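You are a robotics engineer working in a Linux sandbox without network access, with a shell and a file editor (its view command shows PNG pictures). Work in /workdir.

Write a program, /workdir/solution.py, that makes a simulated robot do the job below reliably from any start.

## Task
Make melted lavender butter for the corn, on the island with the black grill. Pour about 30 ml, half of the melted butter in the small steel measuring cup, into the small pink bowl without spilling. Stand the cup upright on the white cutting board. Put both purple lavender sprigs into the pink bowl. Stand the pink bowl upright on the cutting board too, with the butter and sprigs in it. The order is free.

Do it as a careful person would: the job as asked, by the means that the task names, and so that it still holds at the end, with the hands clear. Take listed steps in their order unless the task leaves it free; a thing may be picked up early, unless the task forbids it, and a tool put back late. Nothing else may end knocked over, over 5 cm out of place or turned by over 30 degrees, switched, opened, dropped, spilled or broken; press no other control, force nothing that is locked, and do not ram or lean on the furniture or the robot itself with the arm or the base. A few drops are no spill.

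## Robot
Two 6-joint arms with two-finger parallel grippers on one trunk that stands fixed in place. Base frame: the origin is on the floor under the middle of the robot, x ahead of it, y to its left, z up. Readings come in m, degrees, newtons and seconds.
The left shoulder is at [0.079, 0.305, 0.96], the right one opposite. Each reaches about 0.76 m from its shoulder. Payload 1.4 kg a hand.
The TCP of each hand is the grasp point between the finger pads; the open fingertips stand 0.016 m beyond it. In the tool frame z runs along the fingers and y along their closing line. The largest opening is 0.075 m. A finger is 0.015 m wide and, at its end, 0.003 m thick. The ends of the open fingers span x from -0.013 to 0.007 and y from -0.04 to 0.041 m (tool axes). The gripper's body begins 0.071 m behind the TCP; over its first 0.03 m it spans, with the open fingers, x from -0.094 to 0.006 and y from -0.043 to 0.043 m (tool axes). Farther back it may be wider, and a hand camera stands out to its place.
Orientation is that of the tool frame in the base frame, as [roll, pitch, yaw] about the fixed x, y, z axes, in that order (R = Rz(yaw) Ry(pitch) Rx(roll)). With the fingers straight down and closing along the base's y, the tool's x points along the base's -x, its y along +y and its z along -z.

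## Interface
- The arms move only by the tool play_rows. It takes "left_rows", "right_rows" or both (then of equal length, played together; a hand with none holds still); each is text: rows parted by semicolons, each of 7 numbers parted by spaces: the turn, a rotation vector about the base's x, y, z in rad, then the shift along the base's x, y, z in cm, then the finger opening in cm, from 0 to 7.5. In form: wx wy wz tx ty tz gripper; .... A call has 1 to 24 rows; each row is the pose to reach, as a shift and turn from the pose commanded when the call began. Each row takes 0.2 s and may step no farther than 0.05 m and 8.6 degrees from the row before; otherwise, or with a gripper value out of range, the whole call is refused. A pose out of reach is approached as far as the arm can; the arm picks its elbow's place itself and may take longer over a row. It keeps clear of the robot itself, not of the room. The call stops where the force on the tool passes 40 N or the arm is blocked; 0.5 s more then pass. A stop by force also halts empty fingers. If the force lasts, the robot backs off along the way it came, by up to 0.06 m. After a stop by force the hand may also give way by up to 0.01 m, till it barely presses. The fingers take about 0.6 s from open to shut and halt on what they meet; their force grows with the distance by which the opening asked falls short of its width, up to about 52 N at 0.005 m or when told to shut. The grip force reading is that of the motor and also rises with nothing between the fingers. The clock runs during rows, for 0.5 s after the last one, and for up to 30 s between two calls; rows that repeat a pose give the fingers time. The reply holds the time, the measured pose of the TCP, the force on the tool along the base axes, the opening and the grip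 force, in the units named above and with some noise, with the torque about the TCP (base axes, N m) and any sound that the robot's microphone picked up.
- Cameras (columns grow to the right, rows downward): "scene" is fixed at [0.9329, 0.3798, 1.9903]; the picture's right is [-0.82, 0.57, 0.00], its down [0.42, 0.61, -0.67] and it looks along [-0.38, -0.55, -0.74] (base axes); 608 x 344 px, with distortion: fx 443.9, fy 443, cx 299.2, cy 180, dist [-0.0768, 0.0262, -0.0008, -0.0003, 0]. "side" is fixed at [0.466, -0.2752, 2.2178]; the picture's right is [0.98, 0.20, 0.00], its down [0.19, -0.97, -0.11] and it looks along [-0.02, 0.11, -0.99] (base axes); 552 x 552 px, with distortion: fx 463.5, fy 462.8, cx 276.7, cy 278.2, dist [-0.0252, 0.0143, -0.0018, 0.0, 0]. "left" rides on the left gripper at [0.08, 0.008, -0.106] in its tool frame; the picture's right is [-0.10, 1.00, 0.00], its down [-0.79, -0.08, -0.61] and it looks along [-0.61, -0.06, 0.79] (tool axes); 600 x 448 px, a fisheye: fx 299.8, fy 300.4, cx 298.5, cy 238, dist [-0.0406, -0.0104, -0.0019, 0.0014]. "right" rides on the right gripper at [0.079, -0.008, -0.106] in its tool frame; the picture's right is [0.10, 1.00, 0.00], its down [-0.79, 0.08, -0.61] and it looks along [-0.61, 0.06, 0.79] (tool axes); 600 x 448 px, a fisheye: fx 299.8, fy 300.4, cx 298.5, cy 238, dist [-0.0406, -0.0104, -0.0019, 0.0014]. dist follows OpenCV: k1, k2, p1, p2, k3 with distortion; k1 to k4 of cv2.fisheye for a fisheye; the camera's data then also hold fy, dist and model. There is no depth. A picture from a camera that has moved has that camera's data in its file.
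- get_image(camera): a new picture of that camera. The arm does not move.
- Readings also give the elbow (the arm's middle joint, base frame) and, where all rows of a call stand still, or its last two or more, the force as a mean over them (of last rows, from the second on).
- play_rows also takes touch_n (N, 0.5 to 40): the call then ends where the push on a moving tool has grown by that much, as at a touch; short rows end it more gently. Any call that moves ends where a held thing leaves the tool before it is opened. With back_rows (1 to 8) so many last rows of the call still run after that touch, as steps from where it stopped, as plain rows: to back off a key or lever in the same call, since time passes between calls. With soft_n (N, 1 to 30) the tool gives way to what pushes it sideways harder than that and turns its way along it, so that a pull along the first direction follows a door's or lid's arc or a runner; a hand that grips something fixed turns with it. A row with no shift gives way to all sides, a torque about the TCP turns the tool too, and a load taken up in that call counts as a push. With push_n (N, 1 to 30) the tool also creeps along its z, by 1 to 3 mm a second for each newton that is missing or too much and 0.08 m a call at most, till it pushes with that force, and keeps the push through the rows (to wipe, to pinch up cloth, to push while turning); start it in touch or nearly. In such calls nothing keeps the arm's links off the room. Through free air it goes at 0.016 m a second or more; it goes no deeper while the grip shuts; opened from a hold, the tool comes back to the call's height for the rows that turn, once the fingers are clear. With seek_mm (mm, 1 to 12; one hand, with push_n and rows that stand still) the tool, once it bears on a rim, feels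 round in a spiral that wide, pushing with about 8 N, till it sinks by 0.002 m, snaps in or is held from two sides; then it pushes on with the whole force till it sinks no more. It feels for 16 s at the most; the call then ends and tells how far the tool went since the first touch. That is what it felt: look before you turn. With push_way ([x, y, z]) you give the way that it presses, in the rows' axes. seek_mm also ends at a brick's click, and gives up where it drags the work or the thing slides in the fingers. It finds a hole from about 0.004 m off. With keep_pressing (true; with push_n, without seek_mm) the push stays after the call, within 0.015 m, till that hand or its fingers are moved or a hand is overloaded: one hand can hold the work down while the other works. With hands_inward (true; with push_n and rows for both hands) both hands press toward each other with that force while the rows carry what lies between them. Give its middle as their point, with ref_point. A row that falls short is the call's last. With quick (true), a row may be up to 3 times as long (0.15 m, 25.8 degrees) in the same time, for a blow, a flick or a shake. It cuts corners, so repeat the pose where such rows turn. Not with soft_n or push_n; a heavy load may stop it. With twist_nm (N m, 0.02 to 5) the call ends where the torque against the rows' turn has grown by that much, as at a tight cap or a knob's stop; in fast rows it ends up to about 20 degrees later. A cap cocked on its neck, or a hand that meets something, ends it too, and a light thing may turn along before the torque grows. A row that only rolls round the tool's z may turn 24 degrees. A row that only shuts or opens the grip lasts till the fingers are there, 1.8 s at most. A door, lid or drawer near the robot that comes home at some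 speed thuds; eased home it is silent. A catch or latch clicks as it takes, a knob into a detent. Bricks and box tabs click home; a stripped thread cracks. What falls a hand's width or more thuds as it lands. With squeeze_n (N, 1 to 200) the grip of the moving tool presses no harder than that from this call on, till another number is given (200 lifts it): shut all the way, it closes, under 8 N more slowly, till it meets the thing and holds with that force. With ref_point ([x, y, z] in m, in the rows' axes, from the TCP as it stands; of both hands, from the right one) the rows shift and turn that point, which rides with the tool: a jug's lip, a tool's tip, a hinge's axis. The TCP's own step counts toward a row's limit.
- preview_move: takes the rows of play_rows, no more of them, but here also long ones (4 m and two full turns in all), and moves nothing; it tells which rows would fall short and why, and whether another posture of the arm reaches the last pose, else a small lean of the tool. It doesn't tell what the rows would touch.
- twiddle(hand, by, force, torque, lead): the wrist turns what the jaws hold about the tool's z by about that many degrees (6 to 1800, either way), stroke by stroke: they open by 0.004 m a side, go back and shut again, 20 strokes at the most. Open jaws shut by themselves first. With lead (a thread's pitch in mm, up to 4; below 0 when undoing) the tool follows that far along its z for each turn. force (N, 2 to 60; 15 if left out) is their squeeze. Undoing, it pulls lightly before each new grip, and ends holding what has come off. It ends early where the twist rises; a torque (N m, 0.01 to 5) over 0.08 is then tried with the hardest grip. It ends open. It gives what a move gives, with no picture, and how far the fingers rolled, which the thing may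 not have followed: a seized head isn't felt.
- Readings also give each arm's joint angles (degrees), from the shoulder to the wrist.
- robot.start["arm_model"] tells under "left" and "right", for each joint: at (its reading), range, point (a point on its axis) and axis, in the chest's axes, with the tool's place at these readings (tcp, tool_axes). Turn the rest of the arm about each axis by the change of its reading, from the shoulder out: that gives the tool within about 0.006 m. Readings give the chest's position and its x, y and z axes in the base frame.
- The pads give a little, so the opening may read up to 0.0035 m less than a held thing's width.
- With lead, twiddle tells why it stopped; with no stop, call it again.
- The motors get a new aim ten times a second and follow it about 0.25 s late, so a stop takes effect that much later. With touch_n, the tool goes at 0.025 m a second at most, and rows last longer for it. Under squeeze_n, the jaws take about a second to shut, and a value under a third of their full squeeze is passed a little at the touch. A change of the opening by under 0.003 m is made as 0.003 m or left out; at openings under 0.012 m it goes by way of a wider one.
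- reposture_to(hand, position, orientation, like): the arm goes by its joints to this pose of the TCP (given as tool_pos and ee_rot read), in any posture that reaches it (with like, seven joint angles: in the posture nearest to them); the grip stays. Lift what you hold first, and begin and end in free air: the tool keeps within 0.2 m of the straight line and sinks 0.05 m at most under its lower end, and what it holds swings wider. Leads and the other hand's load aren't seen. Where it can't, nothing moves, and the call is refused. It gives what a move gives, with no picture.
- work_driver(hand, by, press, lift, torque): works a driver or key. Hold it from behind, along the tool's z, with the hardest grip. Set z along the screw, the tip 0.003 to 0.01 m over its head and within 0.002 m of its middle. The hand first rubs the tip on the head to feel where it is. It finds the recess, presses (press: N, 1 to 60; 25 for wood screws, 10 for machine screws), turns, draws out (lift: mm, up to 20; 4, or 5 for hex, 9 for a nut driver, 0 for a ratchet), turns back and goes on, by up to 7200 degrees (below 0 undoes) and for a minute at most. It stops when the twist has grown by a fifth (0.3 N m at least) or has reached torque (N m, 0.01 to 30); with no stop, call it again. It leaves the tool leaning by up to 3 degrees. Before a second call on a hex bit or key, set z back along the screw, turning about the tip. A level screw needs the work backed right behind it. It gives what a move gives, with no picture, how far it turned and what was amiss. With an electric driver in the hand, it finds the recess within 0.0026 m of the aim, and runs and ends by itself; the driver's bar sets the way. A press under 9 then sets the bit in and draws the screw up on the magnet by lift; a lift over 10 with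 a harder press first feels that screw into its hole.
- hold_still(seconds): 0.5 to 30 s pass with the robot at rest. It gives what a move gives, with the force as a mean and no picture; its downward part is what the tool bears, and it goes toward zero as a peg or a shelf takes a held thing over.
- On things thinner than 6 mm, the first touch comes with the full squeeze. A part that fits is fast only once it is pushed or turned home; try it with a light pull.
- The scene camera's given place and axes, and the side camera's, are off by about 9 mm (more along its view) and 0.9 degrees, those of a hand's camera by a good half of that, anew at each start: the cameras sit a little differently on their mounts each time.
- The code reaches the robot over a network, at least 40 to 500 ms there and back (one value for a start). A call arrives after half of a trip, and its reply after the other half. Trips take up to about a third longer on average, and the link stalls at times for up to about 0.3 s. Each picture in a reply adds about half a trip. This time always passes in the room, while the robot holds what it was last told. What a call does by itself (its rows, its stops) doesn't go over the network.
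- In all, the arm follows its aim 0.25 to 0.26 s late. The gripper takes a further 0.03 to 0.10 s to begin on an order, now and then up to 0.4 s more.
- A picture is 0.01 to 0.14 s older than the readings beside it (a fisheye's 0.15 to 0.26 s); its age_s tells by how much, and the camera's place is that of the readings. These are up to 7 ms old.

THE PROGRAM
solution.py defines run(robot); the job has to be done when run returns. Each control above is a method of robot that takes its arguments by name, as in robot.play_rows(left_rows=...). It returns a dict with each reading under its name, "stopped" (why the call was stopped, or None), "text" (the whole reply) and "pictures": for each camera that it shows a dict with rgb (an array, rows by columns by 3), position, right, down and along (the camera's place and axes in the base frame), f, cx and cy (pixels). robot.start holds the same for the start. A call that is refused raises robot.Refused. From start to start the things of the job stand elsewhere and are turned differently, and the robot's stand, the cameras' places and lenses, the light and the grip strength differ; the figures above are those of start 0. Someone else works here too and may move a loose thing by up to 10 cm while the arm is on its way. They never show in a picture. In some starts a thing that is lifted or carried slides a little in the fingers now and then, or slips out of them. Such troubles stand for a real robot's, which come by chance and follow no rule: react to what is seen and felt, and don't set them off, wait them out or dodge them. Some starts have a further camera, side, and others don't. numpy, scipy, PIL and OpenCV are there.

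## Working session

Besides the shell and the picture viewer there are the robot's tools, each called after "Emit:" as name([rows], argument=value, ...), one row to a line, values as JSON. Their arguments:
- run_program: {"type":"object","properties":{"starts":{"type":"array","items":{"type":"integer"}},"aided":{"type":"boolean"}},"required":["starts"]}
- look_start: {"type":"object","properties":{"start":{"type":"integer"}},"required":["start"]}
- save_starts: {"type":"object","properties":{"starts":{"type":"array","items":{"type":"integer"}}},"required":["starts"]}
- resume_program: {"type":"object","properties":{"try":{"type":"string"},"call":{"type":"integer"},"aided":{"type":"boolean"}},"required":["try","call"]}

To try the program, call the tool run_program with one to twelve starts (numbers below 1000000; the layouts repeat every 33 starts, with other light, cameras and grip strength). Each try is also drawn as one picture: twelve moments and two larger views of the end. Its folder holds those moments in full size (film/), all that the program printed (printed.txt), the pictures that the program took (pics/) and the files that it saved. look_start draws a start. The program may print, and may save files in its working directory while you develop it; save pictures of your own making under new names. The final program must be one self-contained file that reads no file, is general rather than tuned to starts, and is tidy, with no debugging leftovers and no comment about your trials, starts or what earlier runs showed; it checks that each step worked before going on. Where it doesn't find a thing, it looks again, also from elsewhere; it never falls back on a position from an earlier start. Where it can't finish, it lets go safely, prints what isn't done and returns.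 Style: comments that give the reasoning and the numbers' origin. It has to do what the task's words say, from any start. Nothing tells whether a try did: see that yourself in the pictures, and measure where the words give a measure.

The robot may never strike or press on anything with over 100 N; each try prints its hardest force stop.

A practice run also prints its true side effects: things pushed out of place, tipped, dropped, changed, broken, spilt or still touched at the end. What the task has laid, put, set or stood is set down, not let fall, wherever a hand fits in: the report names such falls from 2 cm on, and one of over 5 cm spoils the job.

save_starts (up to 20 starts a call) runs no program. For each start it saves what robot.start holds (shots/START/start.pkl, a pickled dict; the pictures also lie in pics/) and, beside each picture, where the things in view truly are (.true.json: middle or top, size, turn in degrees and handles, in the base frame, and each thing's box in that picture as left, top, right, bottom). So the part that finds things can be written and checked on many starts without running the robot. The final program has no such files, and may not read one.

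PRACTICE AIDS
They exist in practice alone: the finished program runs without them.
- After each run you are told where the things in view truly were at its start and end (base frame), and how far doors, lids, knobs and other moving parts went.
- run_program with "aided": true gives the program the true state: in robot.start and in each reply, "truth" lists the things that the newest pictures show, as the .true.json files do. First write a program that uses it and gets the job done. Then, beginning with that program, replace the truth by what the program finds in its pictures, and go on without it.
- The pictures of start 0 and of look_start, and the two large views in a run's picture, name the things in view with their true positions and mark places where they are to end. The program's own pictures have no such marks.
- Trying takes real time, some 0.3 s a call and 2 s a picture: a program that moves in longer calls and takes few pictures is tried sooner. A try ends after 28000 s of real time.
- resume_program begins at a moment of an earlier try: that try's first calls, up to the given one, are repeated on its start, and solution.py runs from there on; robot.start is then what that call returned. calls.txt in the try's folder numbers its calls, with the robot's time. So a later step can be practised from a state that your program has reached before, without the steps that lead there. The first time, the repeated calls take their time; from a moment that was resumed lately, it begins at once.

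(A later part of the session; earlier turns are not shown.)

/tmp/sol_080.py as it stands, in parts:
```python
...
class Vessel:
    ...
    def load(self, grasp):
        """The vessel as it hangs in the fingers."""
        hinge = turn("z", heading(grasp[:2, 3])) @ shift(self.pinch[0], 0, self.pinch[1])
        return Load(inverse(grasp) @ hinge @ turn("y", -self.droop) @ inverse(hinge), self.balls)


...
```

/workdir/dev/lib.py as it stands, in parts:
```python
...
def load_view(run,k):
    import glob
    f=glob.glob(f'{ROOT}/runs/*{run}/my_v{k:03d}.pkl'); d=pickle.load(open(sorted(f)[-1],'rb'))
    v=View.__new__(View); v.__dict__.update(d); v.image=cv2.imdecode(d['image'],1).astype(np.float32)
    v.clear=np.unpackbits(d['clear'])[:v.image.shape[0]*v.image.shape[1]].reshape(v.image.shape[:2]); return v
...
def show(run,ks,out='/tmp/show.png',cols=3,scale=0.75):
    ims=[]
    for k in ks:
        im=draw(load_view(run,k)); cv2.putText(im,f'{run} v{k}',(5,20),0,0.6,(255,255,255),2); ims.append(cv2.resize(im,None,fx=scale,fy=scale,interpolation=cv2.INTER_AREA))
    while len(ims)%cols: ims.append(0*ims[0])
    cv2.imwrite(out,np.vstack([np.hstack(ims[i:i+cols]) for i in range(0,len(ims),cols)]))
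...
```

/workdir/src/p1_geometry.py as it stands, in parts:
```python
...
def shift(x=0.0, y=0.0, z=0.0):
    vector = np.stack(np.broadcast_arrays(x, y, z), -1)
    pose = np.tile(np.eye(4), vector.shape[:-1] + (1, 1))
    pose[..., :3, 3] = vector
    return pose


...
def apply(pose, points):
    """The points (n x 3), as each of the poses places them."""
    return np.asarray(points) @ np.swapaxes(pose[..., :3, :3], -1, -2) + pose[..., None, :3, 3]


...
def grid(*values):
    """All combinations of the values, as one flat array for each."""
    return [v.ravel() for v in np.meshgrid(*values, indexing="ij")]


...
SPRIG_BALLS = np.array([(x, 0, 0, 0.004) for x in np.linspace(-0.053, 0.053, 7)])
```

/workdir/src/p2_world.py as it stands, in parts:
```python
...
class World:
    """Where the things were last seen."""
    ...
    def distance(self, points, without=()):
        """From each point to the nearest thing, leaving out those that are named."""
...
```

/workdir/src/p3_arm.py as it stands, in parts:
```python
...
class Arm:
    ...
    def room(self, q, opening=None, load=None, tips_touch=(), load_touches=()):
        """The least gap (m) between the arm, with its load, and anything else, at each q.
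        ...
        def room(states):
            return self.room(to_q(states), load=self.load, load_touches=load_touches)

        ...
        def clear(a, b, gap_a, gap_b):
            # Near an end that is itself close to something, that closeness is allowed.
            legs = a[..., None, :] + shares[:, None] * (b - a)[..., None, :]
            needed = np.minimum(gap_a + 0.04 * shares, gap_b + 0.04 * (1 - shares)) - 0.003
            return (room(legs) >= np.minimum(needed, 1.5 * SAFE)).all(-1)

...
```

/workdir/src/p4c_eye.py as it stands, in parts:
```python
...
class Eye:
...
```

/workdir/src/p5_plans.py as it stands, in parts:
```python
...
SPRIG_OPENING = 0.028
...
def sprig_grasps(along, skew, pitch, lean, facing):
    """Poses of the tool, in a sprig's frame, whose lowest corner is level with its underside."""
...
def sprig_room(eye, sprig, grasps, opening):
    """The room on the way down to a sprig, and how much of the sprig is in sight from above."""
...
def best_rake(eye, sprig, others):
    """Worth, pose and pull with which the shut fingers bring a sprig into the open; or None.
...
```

```bash
cd /workdir; cat dev/harness.py; cat src/p2_world.py; sed -n 1,140p src/p5_plans.py
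```

```text
"""python3 dev/harness.py RUN VIEW 'code': appends a run() that restores the state saved with that view."""
import pickle,sys,numpy as np,os
run,k,code=sys.argv[1],int(sys.argv[2]),sys.argv[3]
os.system('python3 /workdir/dev/build.py')
d=pickle.load(open(f'/workdir/runs/{run}/my_v{k:03d}.pkl','rb'))
L=lambda a:'np.array('+repr(np.asarray(a).round(5).tolist())+')'
name='right' if d['side']==1 else 'left'
t=open('/workdir/solution.py').read()+f'''
def run(robot):
    job=Job(robot); w=job.world
    w.board={L(d['board'])}; w.grill={L(d['grill'])}; w.posts=list({L(d['posts'])}); w.edge=w.board[0]-0.42; w.unsure=False
    w.at={{{', '.join(repr(n)+':'+L(p) for n,p in d['at'].items())}}}
    w.sprigs=list({L(d['sprigs'])})
    job.arm=arm=Arm(robot,{name!r},w); arm.offsets={L(d['offsets'])}
    robot.start['pictures']=robot.get_image(camera={name!r})['pictures']
    job.eye=Eye(robot,arm); job.eye.mount={L(d['mount'])}; job.scout=Scout(job.eye); job.scout.handle_known=True
    LOAD={L(d['load']) if d['load'] is not None else None}
'''+''.join('    '+l+'\n' for l in code.split('\n'))
open('/workdir/solution.py','w').write(t)


# ---------------------------------------------------------------------------------------------
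# What stands on the island, and how far points are from it.
# ---------------------------------------------------------------------------------------------
def _solid(sideways, above):
    """The distance to an upright solid, from those to its side and its top."""
    return (np.hypot(np.maximum(sideways, 0), np.maximum(above, 0))
            + np.minimum(np.maximum(sideways, above), 0))


def from_post(points, centre, radius, top):
    return _solid(length(points[..., :2] - centre) - radius, points[..., 2] - top)


def from_block(points, centre, yaw, half, corner, top):
    along, across = direction(yaw), direction(yaw + 90)
    offset = points[..., :2] - centre
    outline = _solid(np.abs(offset @ along) - half[0] + corner,
                     np.abs(offset @ across) - half[1] + corner) - corner
    return _solid(outline, points[..., 2] - top)


def from_line(points, a, b):
    a, b = np.asarray(a), np.asarray(b)
    share = np.clip((points - a) @ (b - a) / ((b - a) @ (b - a)), 0, 1)
    return length(points - a - share[..., None] * (b - a))


def from_wall(points, pose, profile):
    """The distance to the wall of an upright vessel with that (radius, height) profile."""
    section = np.stack([length(points[..., :2] - pose[:2, 3]), points[..., 2] - pose[2, 3]], -1)
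    return np.min([from_line(section, a, b) for a, b in zip(profile, profile[1:])], 0)


def from_sprigs(points, sprigs):
    lines = [from_line(points, *apply(sprig, SPRIG_BALLS[[0, -1], :3])) for sprig in sprigs]
    return np.min([np.ones(points.shape[:-1]), *lines], 0)


def board_pose(board):
    return shift(board[0], board[1], BOARD_TOP) @ turn("z", board[2])


def inside_board(points, board):
    """How far the points lie inside the outline of a board at x, y, yaw."""
    offset = points[..., :2] - board[:2]
    return np.minimum(BOARD_HALF[0] - np.abs(offset @ direction(board[2])),
                      BOARD_HALF[1] - np.abs(offset @ direction(board[2] + 90)))


def inside_grill(points, grill):
    return -from_block(points, grill[:2], grill[2], GRILL_HALF, GRILL_CORNER, np.inf)


class World:
    """Where the things were last seen."""

    def __init__(self):
        self.at = {}                    # the poses of "cup" and "bowl", unless they are in the hand
        self.sprigs = []                # the poses of those that lie loose
        self.laid = []                  # the headings of those in the bowl
        self.board = self.grill = None  # x, y, yaw
        self.edge = None                # x of the island's near edge
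        self.posts = []                 # other tall things: x, y, radius, top
        self.unsure = True              # while so, the arm keeps above all that stands about

    def footing(self, point):
        """The height of what a thing stands on there."""
        return BOARD_TOP if inside_board(point, self.board) > 0 else TOP

    def distance(self, points, without=()):
        """From each point to the nearest thing, leaving out those that are named."""
        found = [np.ones(points.shape[:-1])]
        if "top" not in without:
            found.append(points[..., 2] - BOARD_TOP)
        if self.unsure:
            # The island begins just ahead of the hands as they stand at the start.
            found.append(_solid(0.32 - points[..., 0], points[..., 2] - POST_TOP))
        if self.grill is not None:
            place = (self.grill[:2], self.grill[2])
            found.append(from_block(points, *place, GRILL_HALF, GRILL_CORNER, GRILL_TOP - 0.01)
                         - 0.01)
            found.append(from_block(points, *place, (0.16, 0.15), 0.03, FOOD_TOP))
        if "bowl" in self.at and "bowl" not in without:
            found.append(from_wall(points, self.at["bowl"], BOWL_WALL) - 0.0025)
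        if "cup" in self.at and "cup" not in without:
            # The butter counts as solid: no finger is to dip into it.
            wall = [(0.0, 0.02), (0.037, 0.02), (0.037, 0.0), (0.037, CUP_HEIGHT - 0.002)]
            found.append(from_wall(points, self.at["cup"], np.array(wall)) - 0.002)
        if "cup" in self.at:
            ends = apply(self.at["cup"], [(0.046, 0, 0.046), (HANDLE_END - 0.006, 0, 0.046)])
            found.append(from_line(points, *ends) - 0.009)
        found += [from_post(points, post[:2], *post[2:]) for post in self.posts]
        return np.min(found, 0)


# ---------------------------------------------------------------------------------------------
# Choosing grasps. Cup and bowl are both wider than the gripper opens, so each is pinched by its
# wall, with one finger inside, above the butter. The pads then bear the weight's torque by
# pressure, not by friction, and the grasp is free to go round the rim to where the arm reaches.
# A plan's worth is its least room (m), plus a little for what else is wished for.
# ---------------------------------------------------------------------------------------------
STRADDLE = 0.034        # the opening with which the fingers go down on both sides of a wall
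SHUT = 0.004            # about what they stand open on it
SPRIG_OPENING = 0.028
SPRIG_HOVER = 0.085     # above the bowl's rim, wherever someone may put the bowl
AMPLE = 0.022           # more room than this makes a plan no better
CARRY = 0.03            # a vessel is lifted by this much before it goes anywhere
TILTS = np.array([25, 48, 60, 70])      # a pour is checked at these tilts of the cup


class Vessel:
    """pinch: radius, height and outward lean of the wall where the TCP takes it.

    hover: how far above that the fingertips are higher than any rim. droop: degrees by which
    the weight tips it in the grip, which no reading shows. foot: the radius that it stands on.
    """

    def __init__(self, name, rim, balls, pinch, hover, droop, foot):
        self.name, self.rim, self.balls, self.pinch = name, rim, balls, pinch
        self.hover, self.droop, self.foot = hover, droop, foot

    def grasps(self, around, pitch, facing):
        """Poses of the tool that pinch the wall, in the vessel's frame.

        around: where on the rim; pitch: the turn about the closing line, which is free;
        facing: 0 or 180, the side on which the camera is.
        """
        radius, height, lean = self.pinch
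        return (turn("z", around) @ shift(radius, 0, height) @ turn("y", lean)
                @ turn("z", facing + 90) @ turn("y", -pitch) @ FINGERS_DOWN)

    def above(self, grasp, height):
        """The pose, in the vessel's frame, from which the fingers come down along the wall."""
        out = grasp[..., :2, 3] / self.pinch[0] * height * np.tan(np.radians(self.pinch[2]))
        return shift(out[..., 0], out[..., 1], height) @ grasp

    def load(self, grasp):
        """The vessel as it hangs in the fingers."""
        hinge = turn("z", heading(grasp[:2, 3])) @ shift(self.pinch[0], 0, self.pinch[1])
        return Load(inverse(grasp) @ hinge @ turn("y", -self.droop) @ inverse(hinge), self.balls)


CUP = Vessel("cup", CUP_RIM, CUP_BALLS, (0.037, CUP_HEIGHT - 0.009, 0), 0.065, 4, 0.039)
BOWL = Vessel("bowl", BOWL_RIM, BOWL_BALLS, (0.0675, BOWL_HEIGHT - 0.014, 15), 0.055, 3, 0.05)


def grasp_room(arm, vessel, grasps):
    """The room that the arm has on its way down to these grasps and at the lift."""
    poses = [vessel.above(grasps, height) for height in (0, 0.02, vessel.hover)]
    q = arm.solve(arm.world.at[vessel.name] @ np.stack(poses, -3))
    return arm.room(q, STRADDLE, tips_touch=(vessel.name,)).min(-1)


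def pouring_pose(bowl, spout, towards, tilt):
    """The cup's pose when it pours over the point spout of its rim, towards a heading.

    The lip stays over the bowl's middle, as low as leaves the foot 15 mm over the bowl's rim.
    """
    over_rim = np.interp(tilt, [0, 25, 45, 60], [0.074, 0.052, 0.034, 0.024])
    return (shift(bowl[0, 3], bowl[1, 3], bowl[2, 3] + BOWL_HEIGHT + over_rim) @ turn("z", towards)
            @ turn("y", tilt) @ shift(-CUP_INSIDE, 0, -CUP_HEIGHT) @ turn("z", -spout))


def best_pour(eye, load):
    """The worth, spout and heading of the best way to pour with the cup so held."""
    arm, bowl = eye.arm, eye.arm.world.at["bowl"]
    pinch = heading(inverse(load.pose)[:2, 3])
    spout, towards = grid(np.arange(-180, 180, 15), np.arange(-180, 180, 15))
    cups = pouring_pose(bowl, spout[:, None], towards[:, None], TILTS)
    tools = cups @ inverse(load.pose)
    q = arm.solve(tools)
    # The butter must run neither over the fingers nor along the handle.
    some = ((np.abs(wrap(spout - pinch)) >= 95) & (np.abs(spout) >= 75)
            & (arm.reach_left(q).min(1) > 2))
    if not some.any():
        return -1, 0, 0
    spout, towards, cups, tools, q = (a[some] for a in (spout, towards, cups, tools, q))
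    room = arm.room(q, SHUT, load, load_touches=("bowl",)).min(1)
    handle = from_wall(apply(cups, CUP_BALLS[-8:, :3]), bowl, BOWL_WALL).min((1, 2)) - 0.007
    # The camera has to see about half of the bowl's rim, and of the pool's edge within it.
    in_sight, pool = eye.sight(SHUT, load), apply(bowl, ring(0.033, 0.011, 24))
    rim_seen = in_sight(tools[:, :3], apply(bowl, ring(BOWL_RADIUS, BOWL_HEIGHT, 24)))
    cameras = (tools[:, 1:3] @ eye.mount)[..., None, :3, 3]
    pool_seen = in_sight(tools[:, 1:3], pool) & BOWL_RIM.lets_see(pool, cameras, bowl[:3, 3])
    seen = np.minimum(rim_seen.mean(2).min(1), pool_seen.mean(2).min(1))
    worth = (np.minimum(np.minimum(room, handle), AMPLE) - 0.05 * np.maximum(0.65 - seen, 0)
             - 0.00002 * (180 - np.abs(wrap(spout - pinch))))
    best = np.argmax(worth)
    return worth[best], spout[best], towards[best]


def board_places(arm, vessel, load, keep_free=None):
    """Worth and pose of the places on the board at which a vessel so held can be stood.

    keep_free: spots, of which it is to leave at least one to the bowl and the hand on it.
    """
    board = arm.world.board
    across, along, yaw = grid(np.arange(-0.12, 0.121, 0.015), np.arange(-0.21, 0.211, 0.03),
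                              np.arange(-180, 180, 15))
    places = board_pose(board) @ shift(across, along) @ turn("z", yaw)
    # Not just the foot is to be on the board, but most of the cup's handle too.
    middle = (vessel.balls[:, :3].min(0) + vessel.balls[:, :3].max(0)) / 2
    inside = np.minimum(inside_board(places[:, :3, 3], board) - vessel.foot,
                        inside_board(apply(places, [middle])[:, 0], board) - 0.022)
    tools = (places @ inverse(load.pose))[:, None]
    q = arm.solve(shift(z=np.array([0, CARRY])) @ tools)
    some = (inside > 0.012) & (arm.reach_left(q).min(1) > 2)
    places, inside, q = places[some], inside[some], q[some]
    room = np.minimum(arm.room(q, SHUT, load, load_touches=("top",)).min(1),
                      arm.room(q[:, 0], STRADDLE))
    worth = np.minimum(room, AMPLE) - 0.4 * np.maximum(0.04 - inside, 0)
    if keep_free is not None and len(keep_free):
        ends = apply(places, [(0, 0, 0), (HANDLE_END - CUP_OUTSIDE, 0, 0)])[..., None, :2]
        worth -= 0.15 * np.maximum(0.19 - length(ends - keep_free).min(1).max(1), 0)
    return worth, places


def best_grasp(arm, vessel, worth_of, dislike):
    """The grasp on a vessel that leaves most room, both at the grasp and in what follows.

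    worth_of(load, needed) rates what follows, and may give up once that is less than needed.
    """
    around, pitch, facing = grid(np.arange(-180, 180, 15), np.arange(0, 51, 10), (0, 180))
    grasps = vessel.grasps(around, pitch, facing)
    room = np.minimum(grasp_room(arm, vessel, grasps), AMPLE)
    # A little chance in the choice keeps a second try from being just like the first.
    bonus = arm.random.uniform(0, 0.001, len(room)) - dislike(around)
    pose, best = arm.world.at.pop(vessel.name), (-1, None)
    for k in np.argsort(-room - bonus):
        if room[k] < 0.003 or room[k] + bonus[k] < best[0] + 0.003:
            break
        worth = min(room[k], worth_of(vessel.load(grasps[k]), best[0] - bonus[k])) + bonus[k]
        best = max(best, (worth, grasps[k]), key=lambda plan: plan[0])
```

```bash
cd /workdir; cat src/p3_arm.py
```

```text
# ---------------------------------------------------------------------------------------------
# Moving one arm. Poses and joint angles here are the true ones, as far as they are known:
# the readings plus the joint offsets that the survey finds.
# ---------------------------------------------------------------------------------------------
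SAFE = 0.010                # the gap that ways keep: the soft joints trail by up to 7 mm
FREE = (0.040, 7.5)         # the longest step and turn of one row (0.2 s) with nothing to spill
STEADY = (0.018, 4.0)       # ... with a vessel, whose butter should not slosh
CREEP = (0.005, 2.0)        # ... for the last centimetres
OPEN, EMPTY = 0.075, 0.0012
# Degrees by which friction holds each joint behind its aim, in the sense in which it last moved.
FRICTION = np.array([0.22, 0.38, 0.28, 0.28, 0.42, 0.32])


class Load:
    """A held thing: its pose in the tool's frame and the balls that wrap it."""

    def __init__(self, pose, balls):
        self.pose, self.balls = pose, balls


class Arm:
    def __init__(self, robot, name, world):
        self.robot, self.name, self.world = robot, name, world
        self.side = 1 if name == "right" else -1
        self.offsets = np.zeros(6)
        self.random = np.random.default_rng(0)
        self.note(robot.start)
        self.sense = np.zeros(6)        # in which each joint last moved, from -1 to 1
        self.opening = min(self.width, OPEN)
        self.load = None

    def note(self, reply):
        angles = Rotation.from_euler("xyz", reply[self.name + "_ee_rot"], degrees=True)
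        self.read_pose = make_pose(angles.as_matrix(), reply[self.name + "_tool_pos"])
        self.read_q = np.delete(reply[self.name + "_joint angles"], 2)
        self.width = reply[self.name + "_width"]
        self.reply = reply

    @property
    def q(self):
        return self.read_q + self.offsets

    @property
    def pose(self):
        return tool_pose(self.side, self.q)

    def solve(self, poses):
        return joint_angles(self.side, poses)

    # -- what is in reach and clear ----------------------------------------------------------
    def reach_left(self, q):
        """Degrees to the nearest end of a joint's range.

        The elbow's count less, since its last 20 degrees before it is straight gain only 8 mm.
        """
        read = q - self.offsets
        left = np.minimum(read - LOWEST, HIGHEST - read).min(-1)
        return np.nan_to_num(np.minimum(left, (q[..., 2] - 21) / 3), nan=-90)

    def room(self, q, opening=None, load=None, tips_touch=(), load_touches=()):
        """The least gap (m) between the arm, with its load, and anything else, at each q.

        A degree left in a joint's range counts as 4 mm, about what it moves the tool.
        """
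        opening = self.opening if opening is None else opening
        room = np.array(0.004 * self.reach_left(q))
        some = room > 0
        if not some.any():
            return room
        centres, radii = arm_balls(self.side, q[some], opening)
        tips = self.world.distance(centres[:, :TIP_BALLS], tips_touch) - radii[:TIP_BALLS]
        rest = self.world.distance(centres[:, TIP_BALLS:]) - radii[TIP_BALLS:]
        gaps = [room[some], tips.min(1) + 0.004, rest.min(1)]
        # The hand also has to stay off the arm's own column, and well off the other arm.
        for side, radius in ((self.side, 0.09), (-self.side, 0.16)):
            apart = length(centres[:, :-2, :2] - shoulder(side)[:2]) - radii[:-2]
            gaps.append(apart.min(1) - radius)
        if load is not None:
            held = load.pose if load.pose.ndim == 2 else load.pose[some]
            points = apply(tool_pose(self.side, q[some]) @ held, load.balls[:, :3])
            gaps.append((self.world.distance(points, load_touches) - load.balls[:, 3]).min(1))
        room[some] = np.min(gaps, 0)
        return room

    def find_way(self, start, goal, to_q, spread, weights, load_touches=()):
        """A clear path of joint angles between two states, which to_q turns into joint angles.

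        It is straight if that is clear, else the shortest by one or two of some random points.
        """
        def room(states):
            return self.room(to_q(states), load=self.load, load_touches=load_touches)

        ends = room(np.array([start, goal]))
        shares = np.linspace(0, 1, 13)

        def clear(a, b, gap_a, gap_b):
            # Near an end that is itself close to something, that closeness is allowed.
            legs = a[..., None, :] + shares[:, None] * (b - a)[..., None, :]
            needed = np.minimum(gap_a + 0.04 * shares, gap_b + 0.04 * (1 - shares)) - 0.003
            return (room(legs) >= np.minimum(needed, 1.5 * SAFE)).all(-1)

        def confirmed(*points):
            states = np.concatenate([np.linspace(a, b, 40) for a, b in zip(points, points[1:])])
            return to_q(states) if room(states).min() >= min(ends.min() - 0.004, SAFE) else None

        if clear(start, goal, *ends) and (path := confirmed(start, goal)) is not None:
            return path
        for scale in (1, 1, 2, 2, 3, 4):
            vias = (start + self.random.uniform(-0.1, 1.1, (400, 1)) * (goal - start)
                    + self.random.normal(0, scale, (400, 6)) * spread)
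            vias = vias[room(vias) > 1.5 * SAFE]
            first, last = vias[clear(start, vias, ends[0], 1)], vias[clear(vias, goal, 1, ends[1])]
            pairs = [(a, b) for a in first[:60] for b in last[:60]]
            pairs.sort(key=lambda p: length(np.diff([start, *p, goal], axis=0) * weights).sum())
            for a, b in pairs[:150]:
                if clear(a, b, 1, 1) and (path := confirmed(start, a, b, goal)) is not None:
                    return path
        raise Trouble("no clear way for the arm")

    def way_to(self, goal):
        # The weights say how far each joint moves the hand.
        return self.find_way(self.q, goal, lambda q: q, np.array([6, 7, 10, 10, 10, 10]),
                             np.array([1, 1, 0.8, 0.5, 0.4, 0.25]))

    def way_with_load(self, goal):
        """A way that brings the held thing to a pose, tilted no more than at its two ends."""
        def state(pose):
            """x, y, z, the turn about the upright and the tilt as a rotation vector."""
            axis = np.cross([0, 0, 1], pose[:3, 2])
            tilt = axis / max(length(axis), 1e-9) * np.arccos(np.clip(pose[2, 2], -1, 1))
            yaw = heading(Rotation.from_rotvec(-tilt).apply(pose[:3, 0]))
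            return np.r_[pose[:3, 3], yaw, np.degrees(tilt[:2])]

        def to_q(states):
            tilts = np.radians(states[..., 4:]).reshape(-1, 2)
            tilts = Rotation.from_rotvec(np.c_[tilts, np.zeros(len(tilts))]).as_matrix()
            x, y, z, yaw = np.moveaxis(states[..., :4], -1, 0)
            poses = shift(x, y, z) @ turn("z", yaw)
            poses[..., :3, :3] = tilts.reshape(poses.shape[:-2] + (3, 3)) @ poses[..., :3, :3]
            return self.solve(poses @ inverse(self.load.pose))

        start, end = state(self.pose @ self.load.pose), state(goal)
        # Turn the way round that the wrist's roll allows: it is what mostly makes this turn.
        roll = self.solve(goal @ inverse(self.load.pose))[5] - self.q[5]
        end[3] = start[3] - self.side * roll + wrap(end[3] - start[3] + self.side * roll)
        return self.find_way(start, end, to_q, np.array([0.025, 0.025, 0.02, 12, 0, 0]),
                             np.array([1, 1, 2, 0.001, 0, 0]))

    # -- moving ------------------------------------------------------------------------------
    def play(self, start, poses, **options):
        """Plays rows that lead from the pose start through these poses."""
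        rows = [[*Rotation.from_matrix(pose[:3, :3] @ start[:3, :3].T).as_rotvec(),
                 *100 * (pose[:3, 3] - start[:3, 3]), 100 * self.opening] for pose in poses]
        text = "; ".join(" ".join(f"{value:.4f}" for value in row) for row in rows)
        reply = self.robot.play_rows(**{self.name + "_rows": text}, **options)
        self.note(reply)
        if reply["stopped"]:
            raise Trouble(f"the arm was stopped: {reply['stopped']}")
        self.check_load()

    def check_load(self):
        # Empty fingers read under 0.8 mm; the thinnest hold, on the cup's wall, reads 2 mm.
        if self.load is not None and self.width < EMPTY:
            raise Trouble("the fingers hold nothing")

    def follow(self, path, pace=FREE):
        """Goes along a path of joint angles that begins at the present ones, easing in and out.

        Rows count from the last command, so whatever lead that has for a load's sag is kept.
        """
        path = np.asarray(path) - self.offsets
        if not np.isfinite(path).all():
            raise Trouble("a way leads out of the arm's reach")
        senses = [self.sense]
        for step in np.diff(path, axis=0):
            senses.append(np.clip(senses[-1] + step / 0.3, -1, 1))
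        path, self.sense = path + FRICTION * senses, senses[-1]
        poses = tool_pose(self.side, path)
        steps = np.maximum(length(np.diff(poses[:, :3, 3], axis=0)) / pace[0],
                           angle_between(poses[:-1], poses[1:]) / pace[1])
        done, start = np.r_[0, np.cumsum(steps + 1e-6)], poses[0]
        # A call has 24 rows at the most, and easing takes up to a third of them.
        calls = int(np.ceil(done[-1] / 16))
        for begin in np.arange(calls) * done[-1] / calls:
            count = int(np.ceil(1.45 * done[-1] / calls))
            speeds = np.minimum(np.sin(np.pi * (np.arange(count) + 0.5) / count), 0.6)
            marks = begin + np.cumsum(speeds) / speeds.sum() * done[-1] / calls
            rows = tool_pose(self.side, np.stack([np.interp(marks, done, q) for q in path.T], -1))
            self.play(start, rows)
            start = rows[-1]
            # To fall short by no more than the joints sag does no harm.
            debug('miss', (self.read_pose - start)[:3, 3], angle_between(self.read_pose, start), [v for k, v in self.reply.items() if "out of reach" in k]) if length((self.read_pose - start)[:3, 3]) > 0.012 or any("out of reach" in key for key in self.reply) else 0
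            if (any("out of reach" in key for key in self.reply)
                    and mismatch(self.read_pose, start) > 0.01):
                raise Trouble("a pose was out of the arm's reach")

    def go(self, goal):
        """Goes to the joint angles goal through free air."""
        self.follow(self.way_to(goal))

    def slide(self, goal, within=0.002, tries=4, pace=CREEP):
        """Moves the tool straight to a pose, and goes on while friction or sag leave it short."""
        for _ in range(tries):
            if mismatch(self.pose, goal) < within:
                return
            self.follow(self.solve(blend(self.pose, goal, np.linspace(0, 1, 12))), pace)

    def rise(self, height, pace=STEADY):
        """Goes straight up, or up and back along the fingers, as far as the arm reaches."""
        up, back = grid(height * np.array([1, 0.75, 0.5, 0.25]), (0, 0.02, 0.04))
        # Empty fingers begin close to what they let go, but a load has to be clear on its way too.
        shares = np.array([1] if self.load is None else [0.5, 0.75, 1])
        ways = shift(z=np.outer(up, shares)) @ self.pose @ shift(z=-np.outer(back, shares))
        room = self.room(self.solve(ways), load=self.load, load_touches=("top",)).min(1)
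        goal = ways[np.argmax(np.minimum(room, SAFE) + 0.1 * up - 0.02 * back), -1]
        if self.reach_left(self.solve(goal)) > 1:
            self.slide(goal, 0.008, 2, pace)

    def stay(self, rows, **options):
        self.play(np.eye(4), [np.eye(4)] * rows, **options)

    def press(self, lowest):
        """Sinks with a light push till the tool rests on something, or is below lowest."""
        while (height := self.pose[2, 3]) > lowest:
            # Through free air, four such rows sink by about 18 mm.
            self.stay(4, push_n=3, push_way=[0, 0, -1])
            if height - self.pose[2, 3] < 0.004:
                return True
        return False

    def ease_off(self):
        """Takes the push off a tool that rests on something, but does not lift it."""
        # The soft joints take up about 10 mm of the command before the tool comes free.
        resting = self.pose[2, 3]
        for _ in range(4):
            if self.pose[2, 3] < resting + 0.0005:
                self.play(np.eye(4), [shift(z=0.002)])

    def grip(self, opening, squeeze=200):
        self.opening = opening
        self.stay(3, squeeze_n=squeeze)

    def wait(self, seconds):
        self.note(self.robot.hold_still(seconds=seconds))
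        self.check_load()
```

```bash
cd /workdir; grep -n "GRILL_\|FOOD_TOP\|SPRIG_BALLS =" src/p1_geometry.py; cat > /tmp/t1.py <<'EOF'
import sys,pickle,numpy as np
sys.path.insert(0,'/workdir'); sys.path.insert(0,'/workdir/dev')
import importlib.util
spec=importlib.util.spec_from_file_location('s','/tmp/sol_080.py'); s=importlib.util.module_from_spec(spec); spec.loader.exec_module(s)
d=pickle.load(open('/workdir/runs/080_start461/my_v044.pkl','rb'))
print({k:(v if k in('board','grill','sprigs','side','offsets') else '') for k,v in d.items()})
EOF
python3 /tmp/t1.py; cat dev/lib.py | head -60; sed -n 1,138p src/p4c_eye.py | grep -n "def "
```

```text
38:GRILL_HALF = (0.232, 0.176)     # at its foot; higher up it bulges by 0.01
39:GRILL_CORNER = 0.075            # radius of its corners
40:GRILL_TOP = TOP + 0.136
41:FOOD_TOP = TOP + 0.19           # corn and chicken on the grill
225:SPRIG_BALLS = np.array([(x, 0, 0, 0.004) for x in np.linspace(-0.053, 0.053, 7)])
{'pose': '', 'focal': '', 'centre': '', 'fisheye': '', 'lens': '', 'image': '', 'white': '', 'clear': '', 'read_q': '', 'width': '', 'tool': '', 'load': '', 'at': '', 'sprigs': [array([[-0.9976,  0.0698,  0.    ,  0.39  ],
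       [-0.0698, -0.9976,  0.    ,  0.7415],
       [ 0.    ,  0.    ,  1.    ,  0.924 ],
       [ 0.    ,  0.    ,  0.    ,  1.    ]])], 'board': array([ 0.714 ,  0.4083, -1.    ]), 'grill': array([0.544 , 0.9464, 2.    ]), 'mount': '', 'offsets': array([-0.0808, -0.2535,  0.5587,  0.2582,  0.8189, -4.7995]), 'side': -1, 'posts': ''}
import glob,os,sys,json,pickle,time
ROOT='/workdir'
def debug(*a): print(*a)
for _f in sorted(glob.glob(ROOT+'/src/p*.py')):
    exec(compile(open(_f).read(),_f,'exec'))
np.set_printoptions(precision=4,suppress=True,linewidth=170)
def truth_of(s):
    th={}
    for f in glob.glob(f'{ROOT}/shots/{s}/pics/*.true.json'):
        for t in json.load(open(f))['things']: th[(t['name'],tuple(t.get('centre',t.get('top'))))]=t
    return list(th.values())
def world_of(truth):
    g=lambda n:[t for t in truth if t['name']==n]
    w=World(); B=np.array(g('cutting board')[0].get('top',g('cutting board')[0].get('centre')))[:2]
    w.board=np.r_[B,-0.5]; w.grill=np.r_[B+[-0.174,0.53],0]; w.edge=B[0]-0.42
    w.posts=[np.r_[B+[-0.191,-0.207],0.03,1.045],np.r_[B+[-0.1,-0.34],0.055,1.045]]
    c=g('measuring cup')[0]; w.cup=w.at['cup']=shift(*c['centre'][:2],c['foot_top_z'][0])@turn('z',c['yaw'])@shift(-0.0435); w.unsure=False
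    b=g('small bowl')[0]; w.bowl=w.at['bowl']=shift(*b['centre'][:2],b['foot_top_z'][0])
    w.sprigs=[shift(*t['centre'])@turn('z',t['yaw']) for t in g('lavender sprig')]
    return w
def load_view(run,k):
    import glob
    f=glob.glob(f'{ROOT}/runs/*{run}/my_v{k:03d}.pkl'); d=pickle.load(open(sorted(f)[-1],'rb'))
    v=View.__new__(View); v.__dict__.update(d); v.image=cv2.imdecode(d['image'],1).astype(np.float32)
    v.clear=np.unpackbits(d['clear'])[:v.image.shape[0]*v.image.shape[1]].reshape(v.image.shape[:2]); return v
def draw(v,extra=()):
    im=np.ascontiguousarray(v.image[...,::-1].astype(np.uint8))
    def pts(P,c):
        for p in v.pixels(P): cv2.circle(im,tuple(np.round(p).astype(int)),1,c,-1)
    if 'bowl' in v.at: pts(apply(v.at['bowl'],ring(BOWL_RADIUS,BOWL_HEIGHT,24)),(255,0,255))
    if 'cup' in v.at: pts(apply(v.at['cup'],np.r_[ring(CUP_INSIDE,CUP_HEIGHT,16),[(x,0,0.05) for x in (0.06,0.09,0.126)]]),(255,0,0))
    for s in v.sprigs: pts(apply(s,SPRIG_BALLS[[0,3,6],:3]),(0,0,255))
    for P in extra: pts(P,(0,255,0))
    return im
def show(run,ks,out='/tmp/show.png',cols=3,scale=0.75):
    ims=[]
    for k in ks:
        im=draw(load_view(run,k)); cv2.putText(im,f'{run} v{k}',(5,20),0,0.6,(255,255,255),2); ims.append(cv2.resize(im,None,fx=scale,fy=scale,interpolation=cv2.INTER_AREA))
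    while len(ims)%cols: ims.append(0*ims[0])
    cv2.imwrite(out,np.vstack([np.hstack(ims[i:i+cols]) for i in range(0,len(ims),cols)]))
def survey_of(run):
    """The survey's views with their calibrated poses, and the first view after it."""
    log=open(sorted(glob.glob(f'{ROOT}/runs/*{run}'))[-1]+('/printed.txt' if run.startswith('012') else '/log.txt')).read().splitlines()
    n=int([l for l in log if '] world' in l][0].split(']')[0].split('v')[-1])
    after=load_view(run,n); views=[load_view(run,k) for k in range(n-9,n)]
    for v in views:
        v.pose=tool_pose(after.side,v.read_q+after.offsets)@after.mount
    white=balance(views[:7],cells((after.at['bowl']+after.at['cup'])[:2,3]/2,(0.14,0.25),0.01,TOP))
    return views,after
def runs(): return [os.path.basename(r) for r in sorted(glob.glob(ROOT+'/runs/*')) if os.path.exists(r+'/my_v009.pkl') and (os.path.exists(r+'/log.txt') and '] world' in open(r+'/log.txt').read())]
def start_of(run): return int(run.split('start')[1])
6:def fingertips(opening):
12:    def __init__(self, robot, arm):
19:    def place(self, view, opening, load=None):
38:    def look(self):
51:    def sight(self, opening, load=None):
59:    def viewpoints(self, wanted, distances, count=30000):
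80:    def calibrate(self, views, tips, sightings, board=None):
96:        def residuals(values):
129:def spread_out(candidates, start, count):
```

```bash
cd /workdir; python3 - <<'EOF'
import sys
sys.path.insert(0,'dev')
from lib import *
show('080_start461',[28,29,30,31])
EOF
```

```text
(no output)
```

View /tmp/show.png

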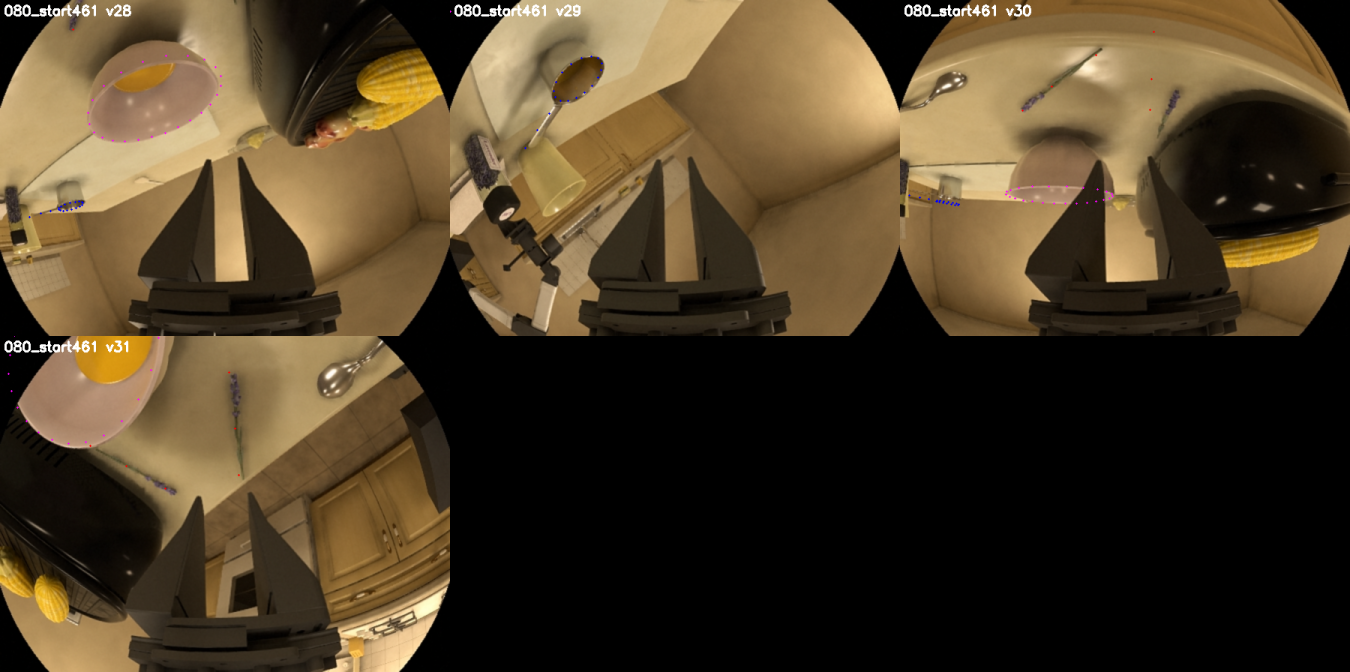

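```bash
cd /workdir; sed -n 1,78p src/p4c_eye.py; sed -n 185,225p src/p1_geometry.py; ls dev; sed -n 1,60p dev/rake_map.py 2>/dev/null
```

```text
# ---------------------------------------------------------------------------------------------
# The hand's camera.
# ---------------------------------------------------------------------------------------------
def fingertips(opening):
    """The middles of the edges with which the fingers end, on the camera's side."""
    return np.array([(0.005, sign * (opening / 2 + 0.0015), FINGERTIP) for sign in (-1, 1)])


class Eye:
    def __init__(self, robot, arm):
        self.robot, self.arm = robot, arm
        self.first = View(robot.start["pictures"][arm.name])
        self.given_mount = inverse(arm.read_pose) @ self.first.pose     # on the tool
        self.mount, self.seat = self.given_mount, np.zeros(6)
        self.white = None

    def place(self, view, opening, load=None):
        """Blanks out the gripper and its load in a view."""
        balls = hand_balls(opening)
        to_camera = inverse(self.mount)
        corners = np.r_[np.eye(3), -np.eye(3)]
        fingers = balls[balls[:, 2] > -0.08]
        parts = [(to_camera, fingers[fingers[:, 1] * sign > 0]) for sign in (-1, 1)]
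        parts.append((to_camera, np.array([(x, y, z, 0.004) for x in (0.004, -0.09)
                                           for y in (-0.05, 0.05) for z in (-0.068, -0.15)])))
        if load is not None:
            # One outline round both a cup and its handle would also hide what lies beside them.
            # What sticks out far swings by some mm with the load's seat in the fingers.
            far = length(load.balls[:, :2]) > 0.045
            parts += [(to_camera @ load.pose, part)
                      for part in (load.balls[~far], load.balls[far] + [0, 0, 0, 0.006])]
        for pose, part in parts:
            view.hide(apply(pose, (part[:, None, :3] + part[:, None, 3:] * corners).reshape(-1, 3)))
        return view

    def look(self):
        # A picture is up to 0.26 s old, and the arm has to have been at rest by then.
        self.arm.wait(0.5)
        view = View(self.robot.get_image(camera=self.arm.name)["pictures"][self.arm.name])
        view.read_q, view.pose = self.arm.read_q, self.arm.pose @ self.mount
        self.place(view, self.arm.width, self.arm.load)
        worktop = cells((0.58, view.pose[1, 3]), (0.24, 0.3), 0.01, TOP)
        if self.white is None:
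            balance([view], worktop)
        else:
            view.expose(self.white, worktop)
        return view

    def sight(self, opening, load=None):
        """Gives a test of whether points would be in the picture from poses of the tool."""
        blank = copy.copy(self.first)
        blank.clear = blank.clear.copy()
        self.place(blank, opening, load)
        return lambda tool, points: blank.shows(
            blank.project(apply(inverse(tool @ self.mount), points)))

    def viewpoints(self, wanted, distances, count=30000):
        """Random joint angles, clear of everything, from which all the wanted points are seen."""
        arm, target = self.arm, np.mean(wanted, 0)
        swing, tilt, lean, roll, far, across, up = arm.random.uniform(
            (-25, -5, -30, -130, distances[0], -0.5, -0.7), (25, 65, 30, 130, distances[1], 0.5, 0),
            (count, 7)).T
        ahead = heading(target - shoulder(arm.side))
        cameras = (turn("z", ahead + swing) @ turn("y", -tilt)
                   @ turn("x", lean) @ turn("z", roll) @ FINGERS_DOWN @ self.mount)
        ray = np.c_[across, up, np.ones(count)]
        ray = (cameras[:, :3, :3] @ (ray / length(ray)[:, None])[..., None])[..., 0]
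        cameras[:, :3, 3] = target - far[:, None] * ray
        tools = cameras @ inverse(self.mount)
        q = arm.solve(tools)
        # From under 33 degrees above the worktop, rims are too flat to be measured well.
        q = q[self.sight(arm.opening)(tools, wanted).all(1) & (-ray[:, 2] > np.sin(np.radians(33)))
              & (arm.reach_left(q) > 4) & (np.abs(arm.side * q[:, 0] - ahead) < 40)]
        # The fingers stay above the bowl's rim, wherever someone may put the bowl meanwhile.
        q = q[tool_pose(arm.side, q)[:, 2, 3] > TOP + BOWL_HEIGHT + 0.04]
        return q[arm.room(q, load=arm.load) > 0.02]
    third = 180 - np.degrees(at_elbow - np.arctan2(FOREARM[1], FOREARM[0]))
    return np.stack([side * swing, second, third, np.degrees(pitch) + 180 - second - third,
                     90 + side * np.degrees(lean), -side * np.degrees(roll)], -1)


def hand_balls(opening):
    """Balls (x, y, z, radius in the tool's axes) that wrap the fingers, gripper and camera."""
    # A finger is a triangular plate that widens towards -x and thickens outward.
    finger = ((0.014, 0.002, (0.004, -0.006)), (0.0, 0.003, (0.003, -0.008, -0.018)),
              (-0.02, 0.006, (0.0, -0.017, -0.034)), (-0.045, 0.013, (-0.007, -0.03, -0.05)),
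              (-0.068, 0.013, (-0.007, -0.035, -0.06, -0.085)))
    balls = [(x, sign * (opening / 2 + r), z, r)
             for z, r, xs in finger for x in xs for sign in (-1, 1)]
    balls += [(x, y, -0.085, 0.015) for x in (-0.009, -0.044, -0.079) for y in (-0.028, 0, 0.028)]
    balls += [(-0.044, 0, z, 0.032) for z in (-0.115, -0.14, -0.166)]
    balls += [(x, 0, -0.118, 0.008) for x in (0.005, 0.03, 0.055)] + [(0.085, 0, -0.118, 0.022)]
    return np.array(balls)


TIP_BALLS = 10      # so many of the first hand balls make the fingertips, which do the touching


def arm_balls(side, q, opening):
    """Centres and radii of the balls that wrap hand, wrist and forearm at joint angles q."""
    elbow, wrist, tool = arm_frames(side, q)
    hand = hand_balls(opening)
    centres = np.concatenate([
        apply(tool, hand[:, :3]),
        apply(wrist, [(0.06, 0, 0), (0.04, 0, 0.04), (0, 0, WRIST_LINK)]),
        apply(elbow, [(0.17, 0, 0.055), (0.09, 0, 0.05)])], -2)
    return centres, np.r_[hand[:, 3], 0.045, 0.035, 0.045, 0.04, 0.04]


# Balls that wrap the things that are carried, in their own frames: the origin is under the
# middle of a vessel, with x along the cup's handle, or in the middle of a sprig, with x along it.
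CUP_BALLS = np.r_[np.c_[ring(0.030, 0.006, 10), np.full(10, 0.006)],
                  np.c_[ring(0.033, 0.026, 10), np.full(10, 0.005)],
                  np.c_[ring(0.036, 0.049, 14), np.full(14, 0.004)],
                  [(x, y, 0.05, 0.004) for x in (0.06, 0.08, 0.1, 0.122) for y in (-0.006, 0.006)]]
BOWL_BALLS = np.concatenate([np.c_[ring(r, z, 18), np.full(18, 0.004)] for r, z in BOWL_WALL[1:]])
SPRIG_BALLS = np.array([(x, 0, 0, 0.004) for x in np.linspace(-0.053, 0.053, 7)])
__pycache__
base.py
build.py
coll.py
crop.py
ed.py
errmodel.py
errmodel2.py
exp2.py
feas.py
grip_test.py
grip_test2.py
grip_test3.py
harness.py
kin0.py
lib.py
mkexp.py
mont.py
off.py
p1tmp.py
p2tmp.py
pinch.sh
pinch2.py
pinch2.sh
pinch2.txt
pinch_stats.py
posefit.py
t_feas.py
t_flat.py
t_lines.py
t_low.py
t_low2.py
t_pairs.py
t_posts.py
t_seeds.py
t_sprigway.py
table.py
table2.py
zoom.py
```

```bash
cd /workdir; cat > dev/t_grill.py <<'EOF'
import sys
sys.path.insert(0,'/workdir/dev')
from lib import *
def setup(run,k):
    v=load_view(run,k); d=v.__dict__
    w=World(); w.board=d['board']; w.grill=d['grill']; w.posts=list(d['posts']); w.edge=w.board[0]-0.42; w.unsure=False
    w.at=dict(d['at']); w.sprigs=list(d['sprigs'])
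    arm=Arm.__new__(Arm); arm.world=w; arm.side=d['side']; arm.name='right' if arm.side==1 else 'left'; arm.offsets=d['offsets']; arm.random=np.random.default_rng(0); arm.opening=0.028; arm.load=None; arm.read_q=d['read_q']
    eye=Eye.__new__(Eye); eye.arm=arm; eye.mount=d['mount']; eye.first=v
    v.clear=np.ones_like(v.clear); yy,xx=np.indices(v.clear.shape); v.clear[np.hypot(xx-298,yy-238)>290]=0
    return eye
if __name__=='__main__':
    eye=setup('080_start461',44); arm=eye.arm; w=arm.world; sprig=w.sprigs[0]
    print(w.at['bowl'][:3,3], w.distance(apply(sprig,SPRIG_BALLS[:,:3]),('top',)))
    for al in (0,0.012,0.024,0.036,0.045):
        along,skew,pitch,lean,facing=grid((al,),np.arange(-45,46,15),np.arange(-40,41,10),(-16,-12,-8,-4,0,4,8,12,16),(0,180))
        g=sprig_grasps(along,skew,pitch,lean,facing); room,seen=sprig_room(eye,sprig,g,SPRIG_OPENING)
        for name,m in (('all',room>-1),('lean8',abs(lean)<=8),('lean8 skew30',(abs(lean)<=8)&(abs(skew)<=30))):
            k=np.argmax(np.where(m,room,-1)); print('grasp',al,name,room[k].round(4),skew[k],pitch[k],lean[k],facing[k])
    for al in (0,0.02,0.03,0.04):
      for off in (0.015,0.011,0.008):
        skew,pitch,lean,facing=grid(np.arange(-90,91,15),np.arange(-40,41,10),np.arange(-50,51,5),(0,180))
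        g=shift(y=-off)@sprig_grasps(al+0*skew,skew,pitch,lean,facing); room,seen=sprig_room(eye,sprig,g,0)
        for name,m in (('all',room>-1),('skew0',(skew==0)&(abs(lean)<=40))):
            k=np.argmax(np.where(m,room,-1)); print('rake',al,off,name,room[k].round(4),skew[k],pitch[k],lean[k],facing[k])
    t=time.time(); print(best_rake(eye,sprig,[]),time.time()-t)
EOF
python3 dev/t_grill.py
```

```text
[0.6459 0.3804 0.9229] [0.0115 0.0122 0.0128 0.0135 0.0164 0.0221 0.0303]
grasp 0 all -0.0014 -45 -30 -16 180
grasp 0 lean8 -0.0149 0 40 -8 180
grasp 0 lean8 skew30 -0.0149 0 40 -8 180
grasp 0.012 all 0.0009 -45 -30 -16 180
grasp 0.012 lean8 -0.0121 -15 -40 -8 0
grasp 0.012 lean8 skew30 -0.0121 -15 -40 -8 0
grasp 0.024 all 0.0031 -45 -20 -16 180
grasp 0.024 lean8 -0.006 -15 -40 -8 0
grasp 0.024 lean8 skew30 -0.006 -15 -40 -8 0
grasp 0.036 all 0.0079 -45 -20 -16 180
grasp 0.036 lean8 0.0003 -15 -30 -8 0
grasp 0.036 lean8 skew30 0.0003 -15 -30 -8 0
grasp 0.045 all 0.0095 -15 40 -16 180
grasp 0.045 lean8 0.0052 -15 -30 -8 0
grasp 0.045 lean8 skew30 0.0052 -15 -30 -8 0
rake 0 0.015 all 0.003 -60 10 -50 180
rake 0 0.015 skew0 0.0011 0 40 -40 180
rake 0 0.011 all 0.007 -60 10 -50 180
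rake 0 0.011 skew0 0.0051 0 40 -40 180
rake 0 0.008 all 0.0098 -60 10 -45 180
rake 0 0.008 skew0 0.0081 0 40 -40 180
rake 0.02 0.015 all 0.0068 -60 10 -50 180
rake 0.02 0.015 skew0 0.0051 0 -10 -40 180
rake 0.02 0.011 all 0.0104 -60 10 -45 180
rake 0.02 0.011 skew0 0.0089 0 -10 -40 180
rake 0.02 0.008 all 0.0131 -60 10 -40 180
rake 0.02 0.008 skew0 0.0113 0 30 -40 180
rake 0.03 0.015 all 0.0101 -60 10 -45 180
rake 0.03 0.015 skew0 0.0085 0 40 -40 180
rake 0.03 0.011 all 0.0135 -60 10 -40 180
rake 0.03 0.011 skew0 0.0118 0 40 -35 180
rake 0.03 0.008 all 0.0161 -60 10 -35 180
rake 0.03 0.008 skew0 0.0143 0 40 -30 180
rake 0.04 0.015 all 0.0142 -60 10 -40 180
rake 0.04 0.015 skew0 0.0125 0 40 -35 180
rake 0.04 0.011 all 0.0172 -60 10 -30 180
rake 0.04 0.011 skew0 0.0148 0 40 -30 180
rake 0.04 0.008 all 0.0188 -45 10 -30 180
rake 0.04 0.008 skew0 0.0168 0 30 -30 180
None 0.11829972267150879
```

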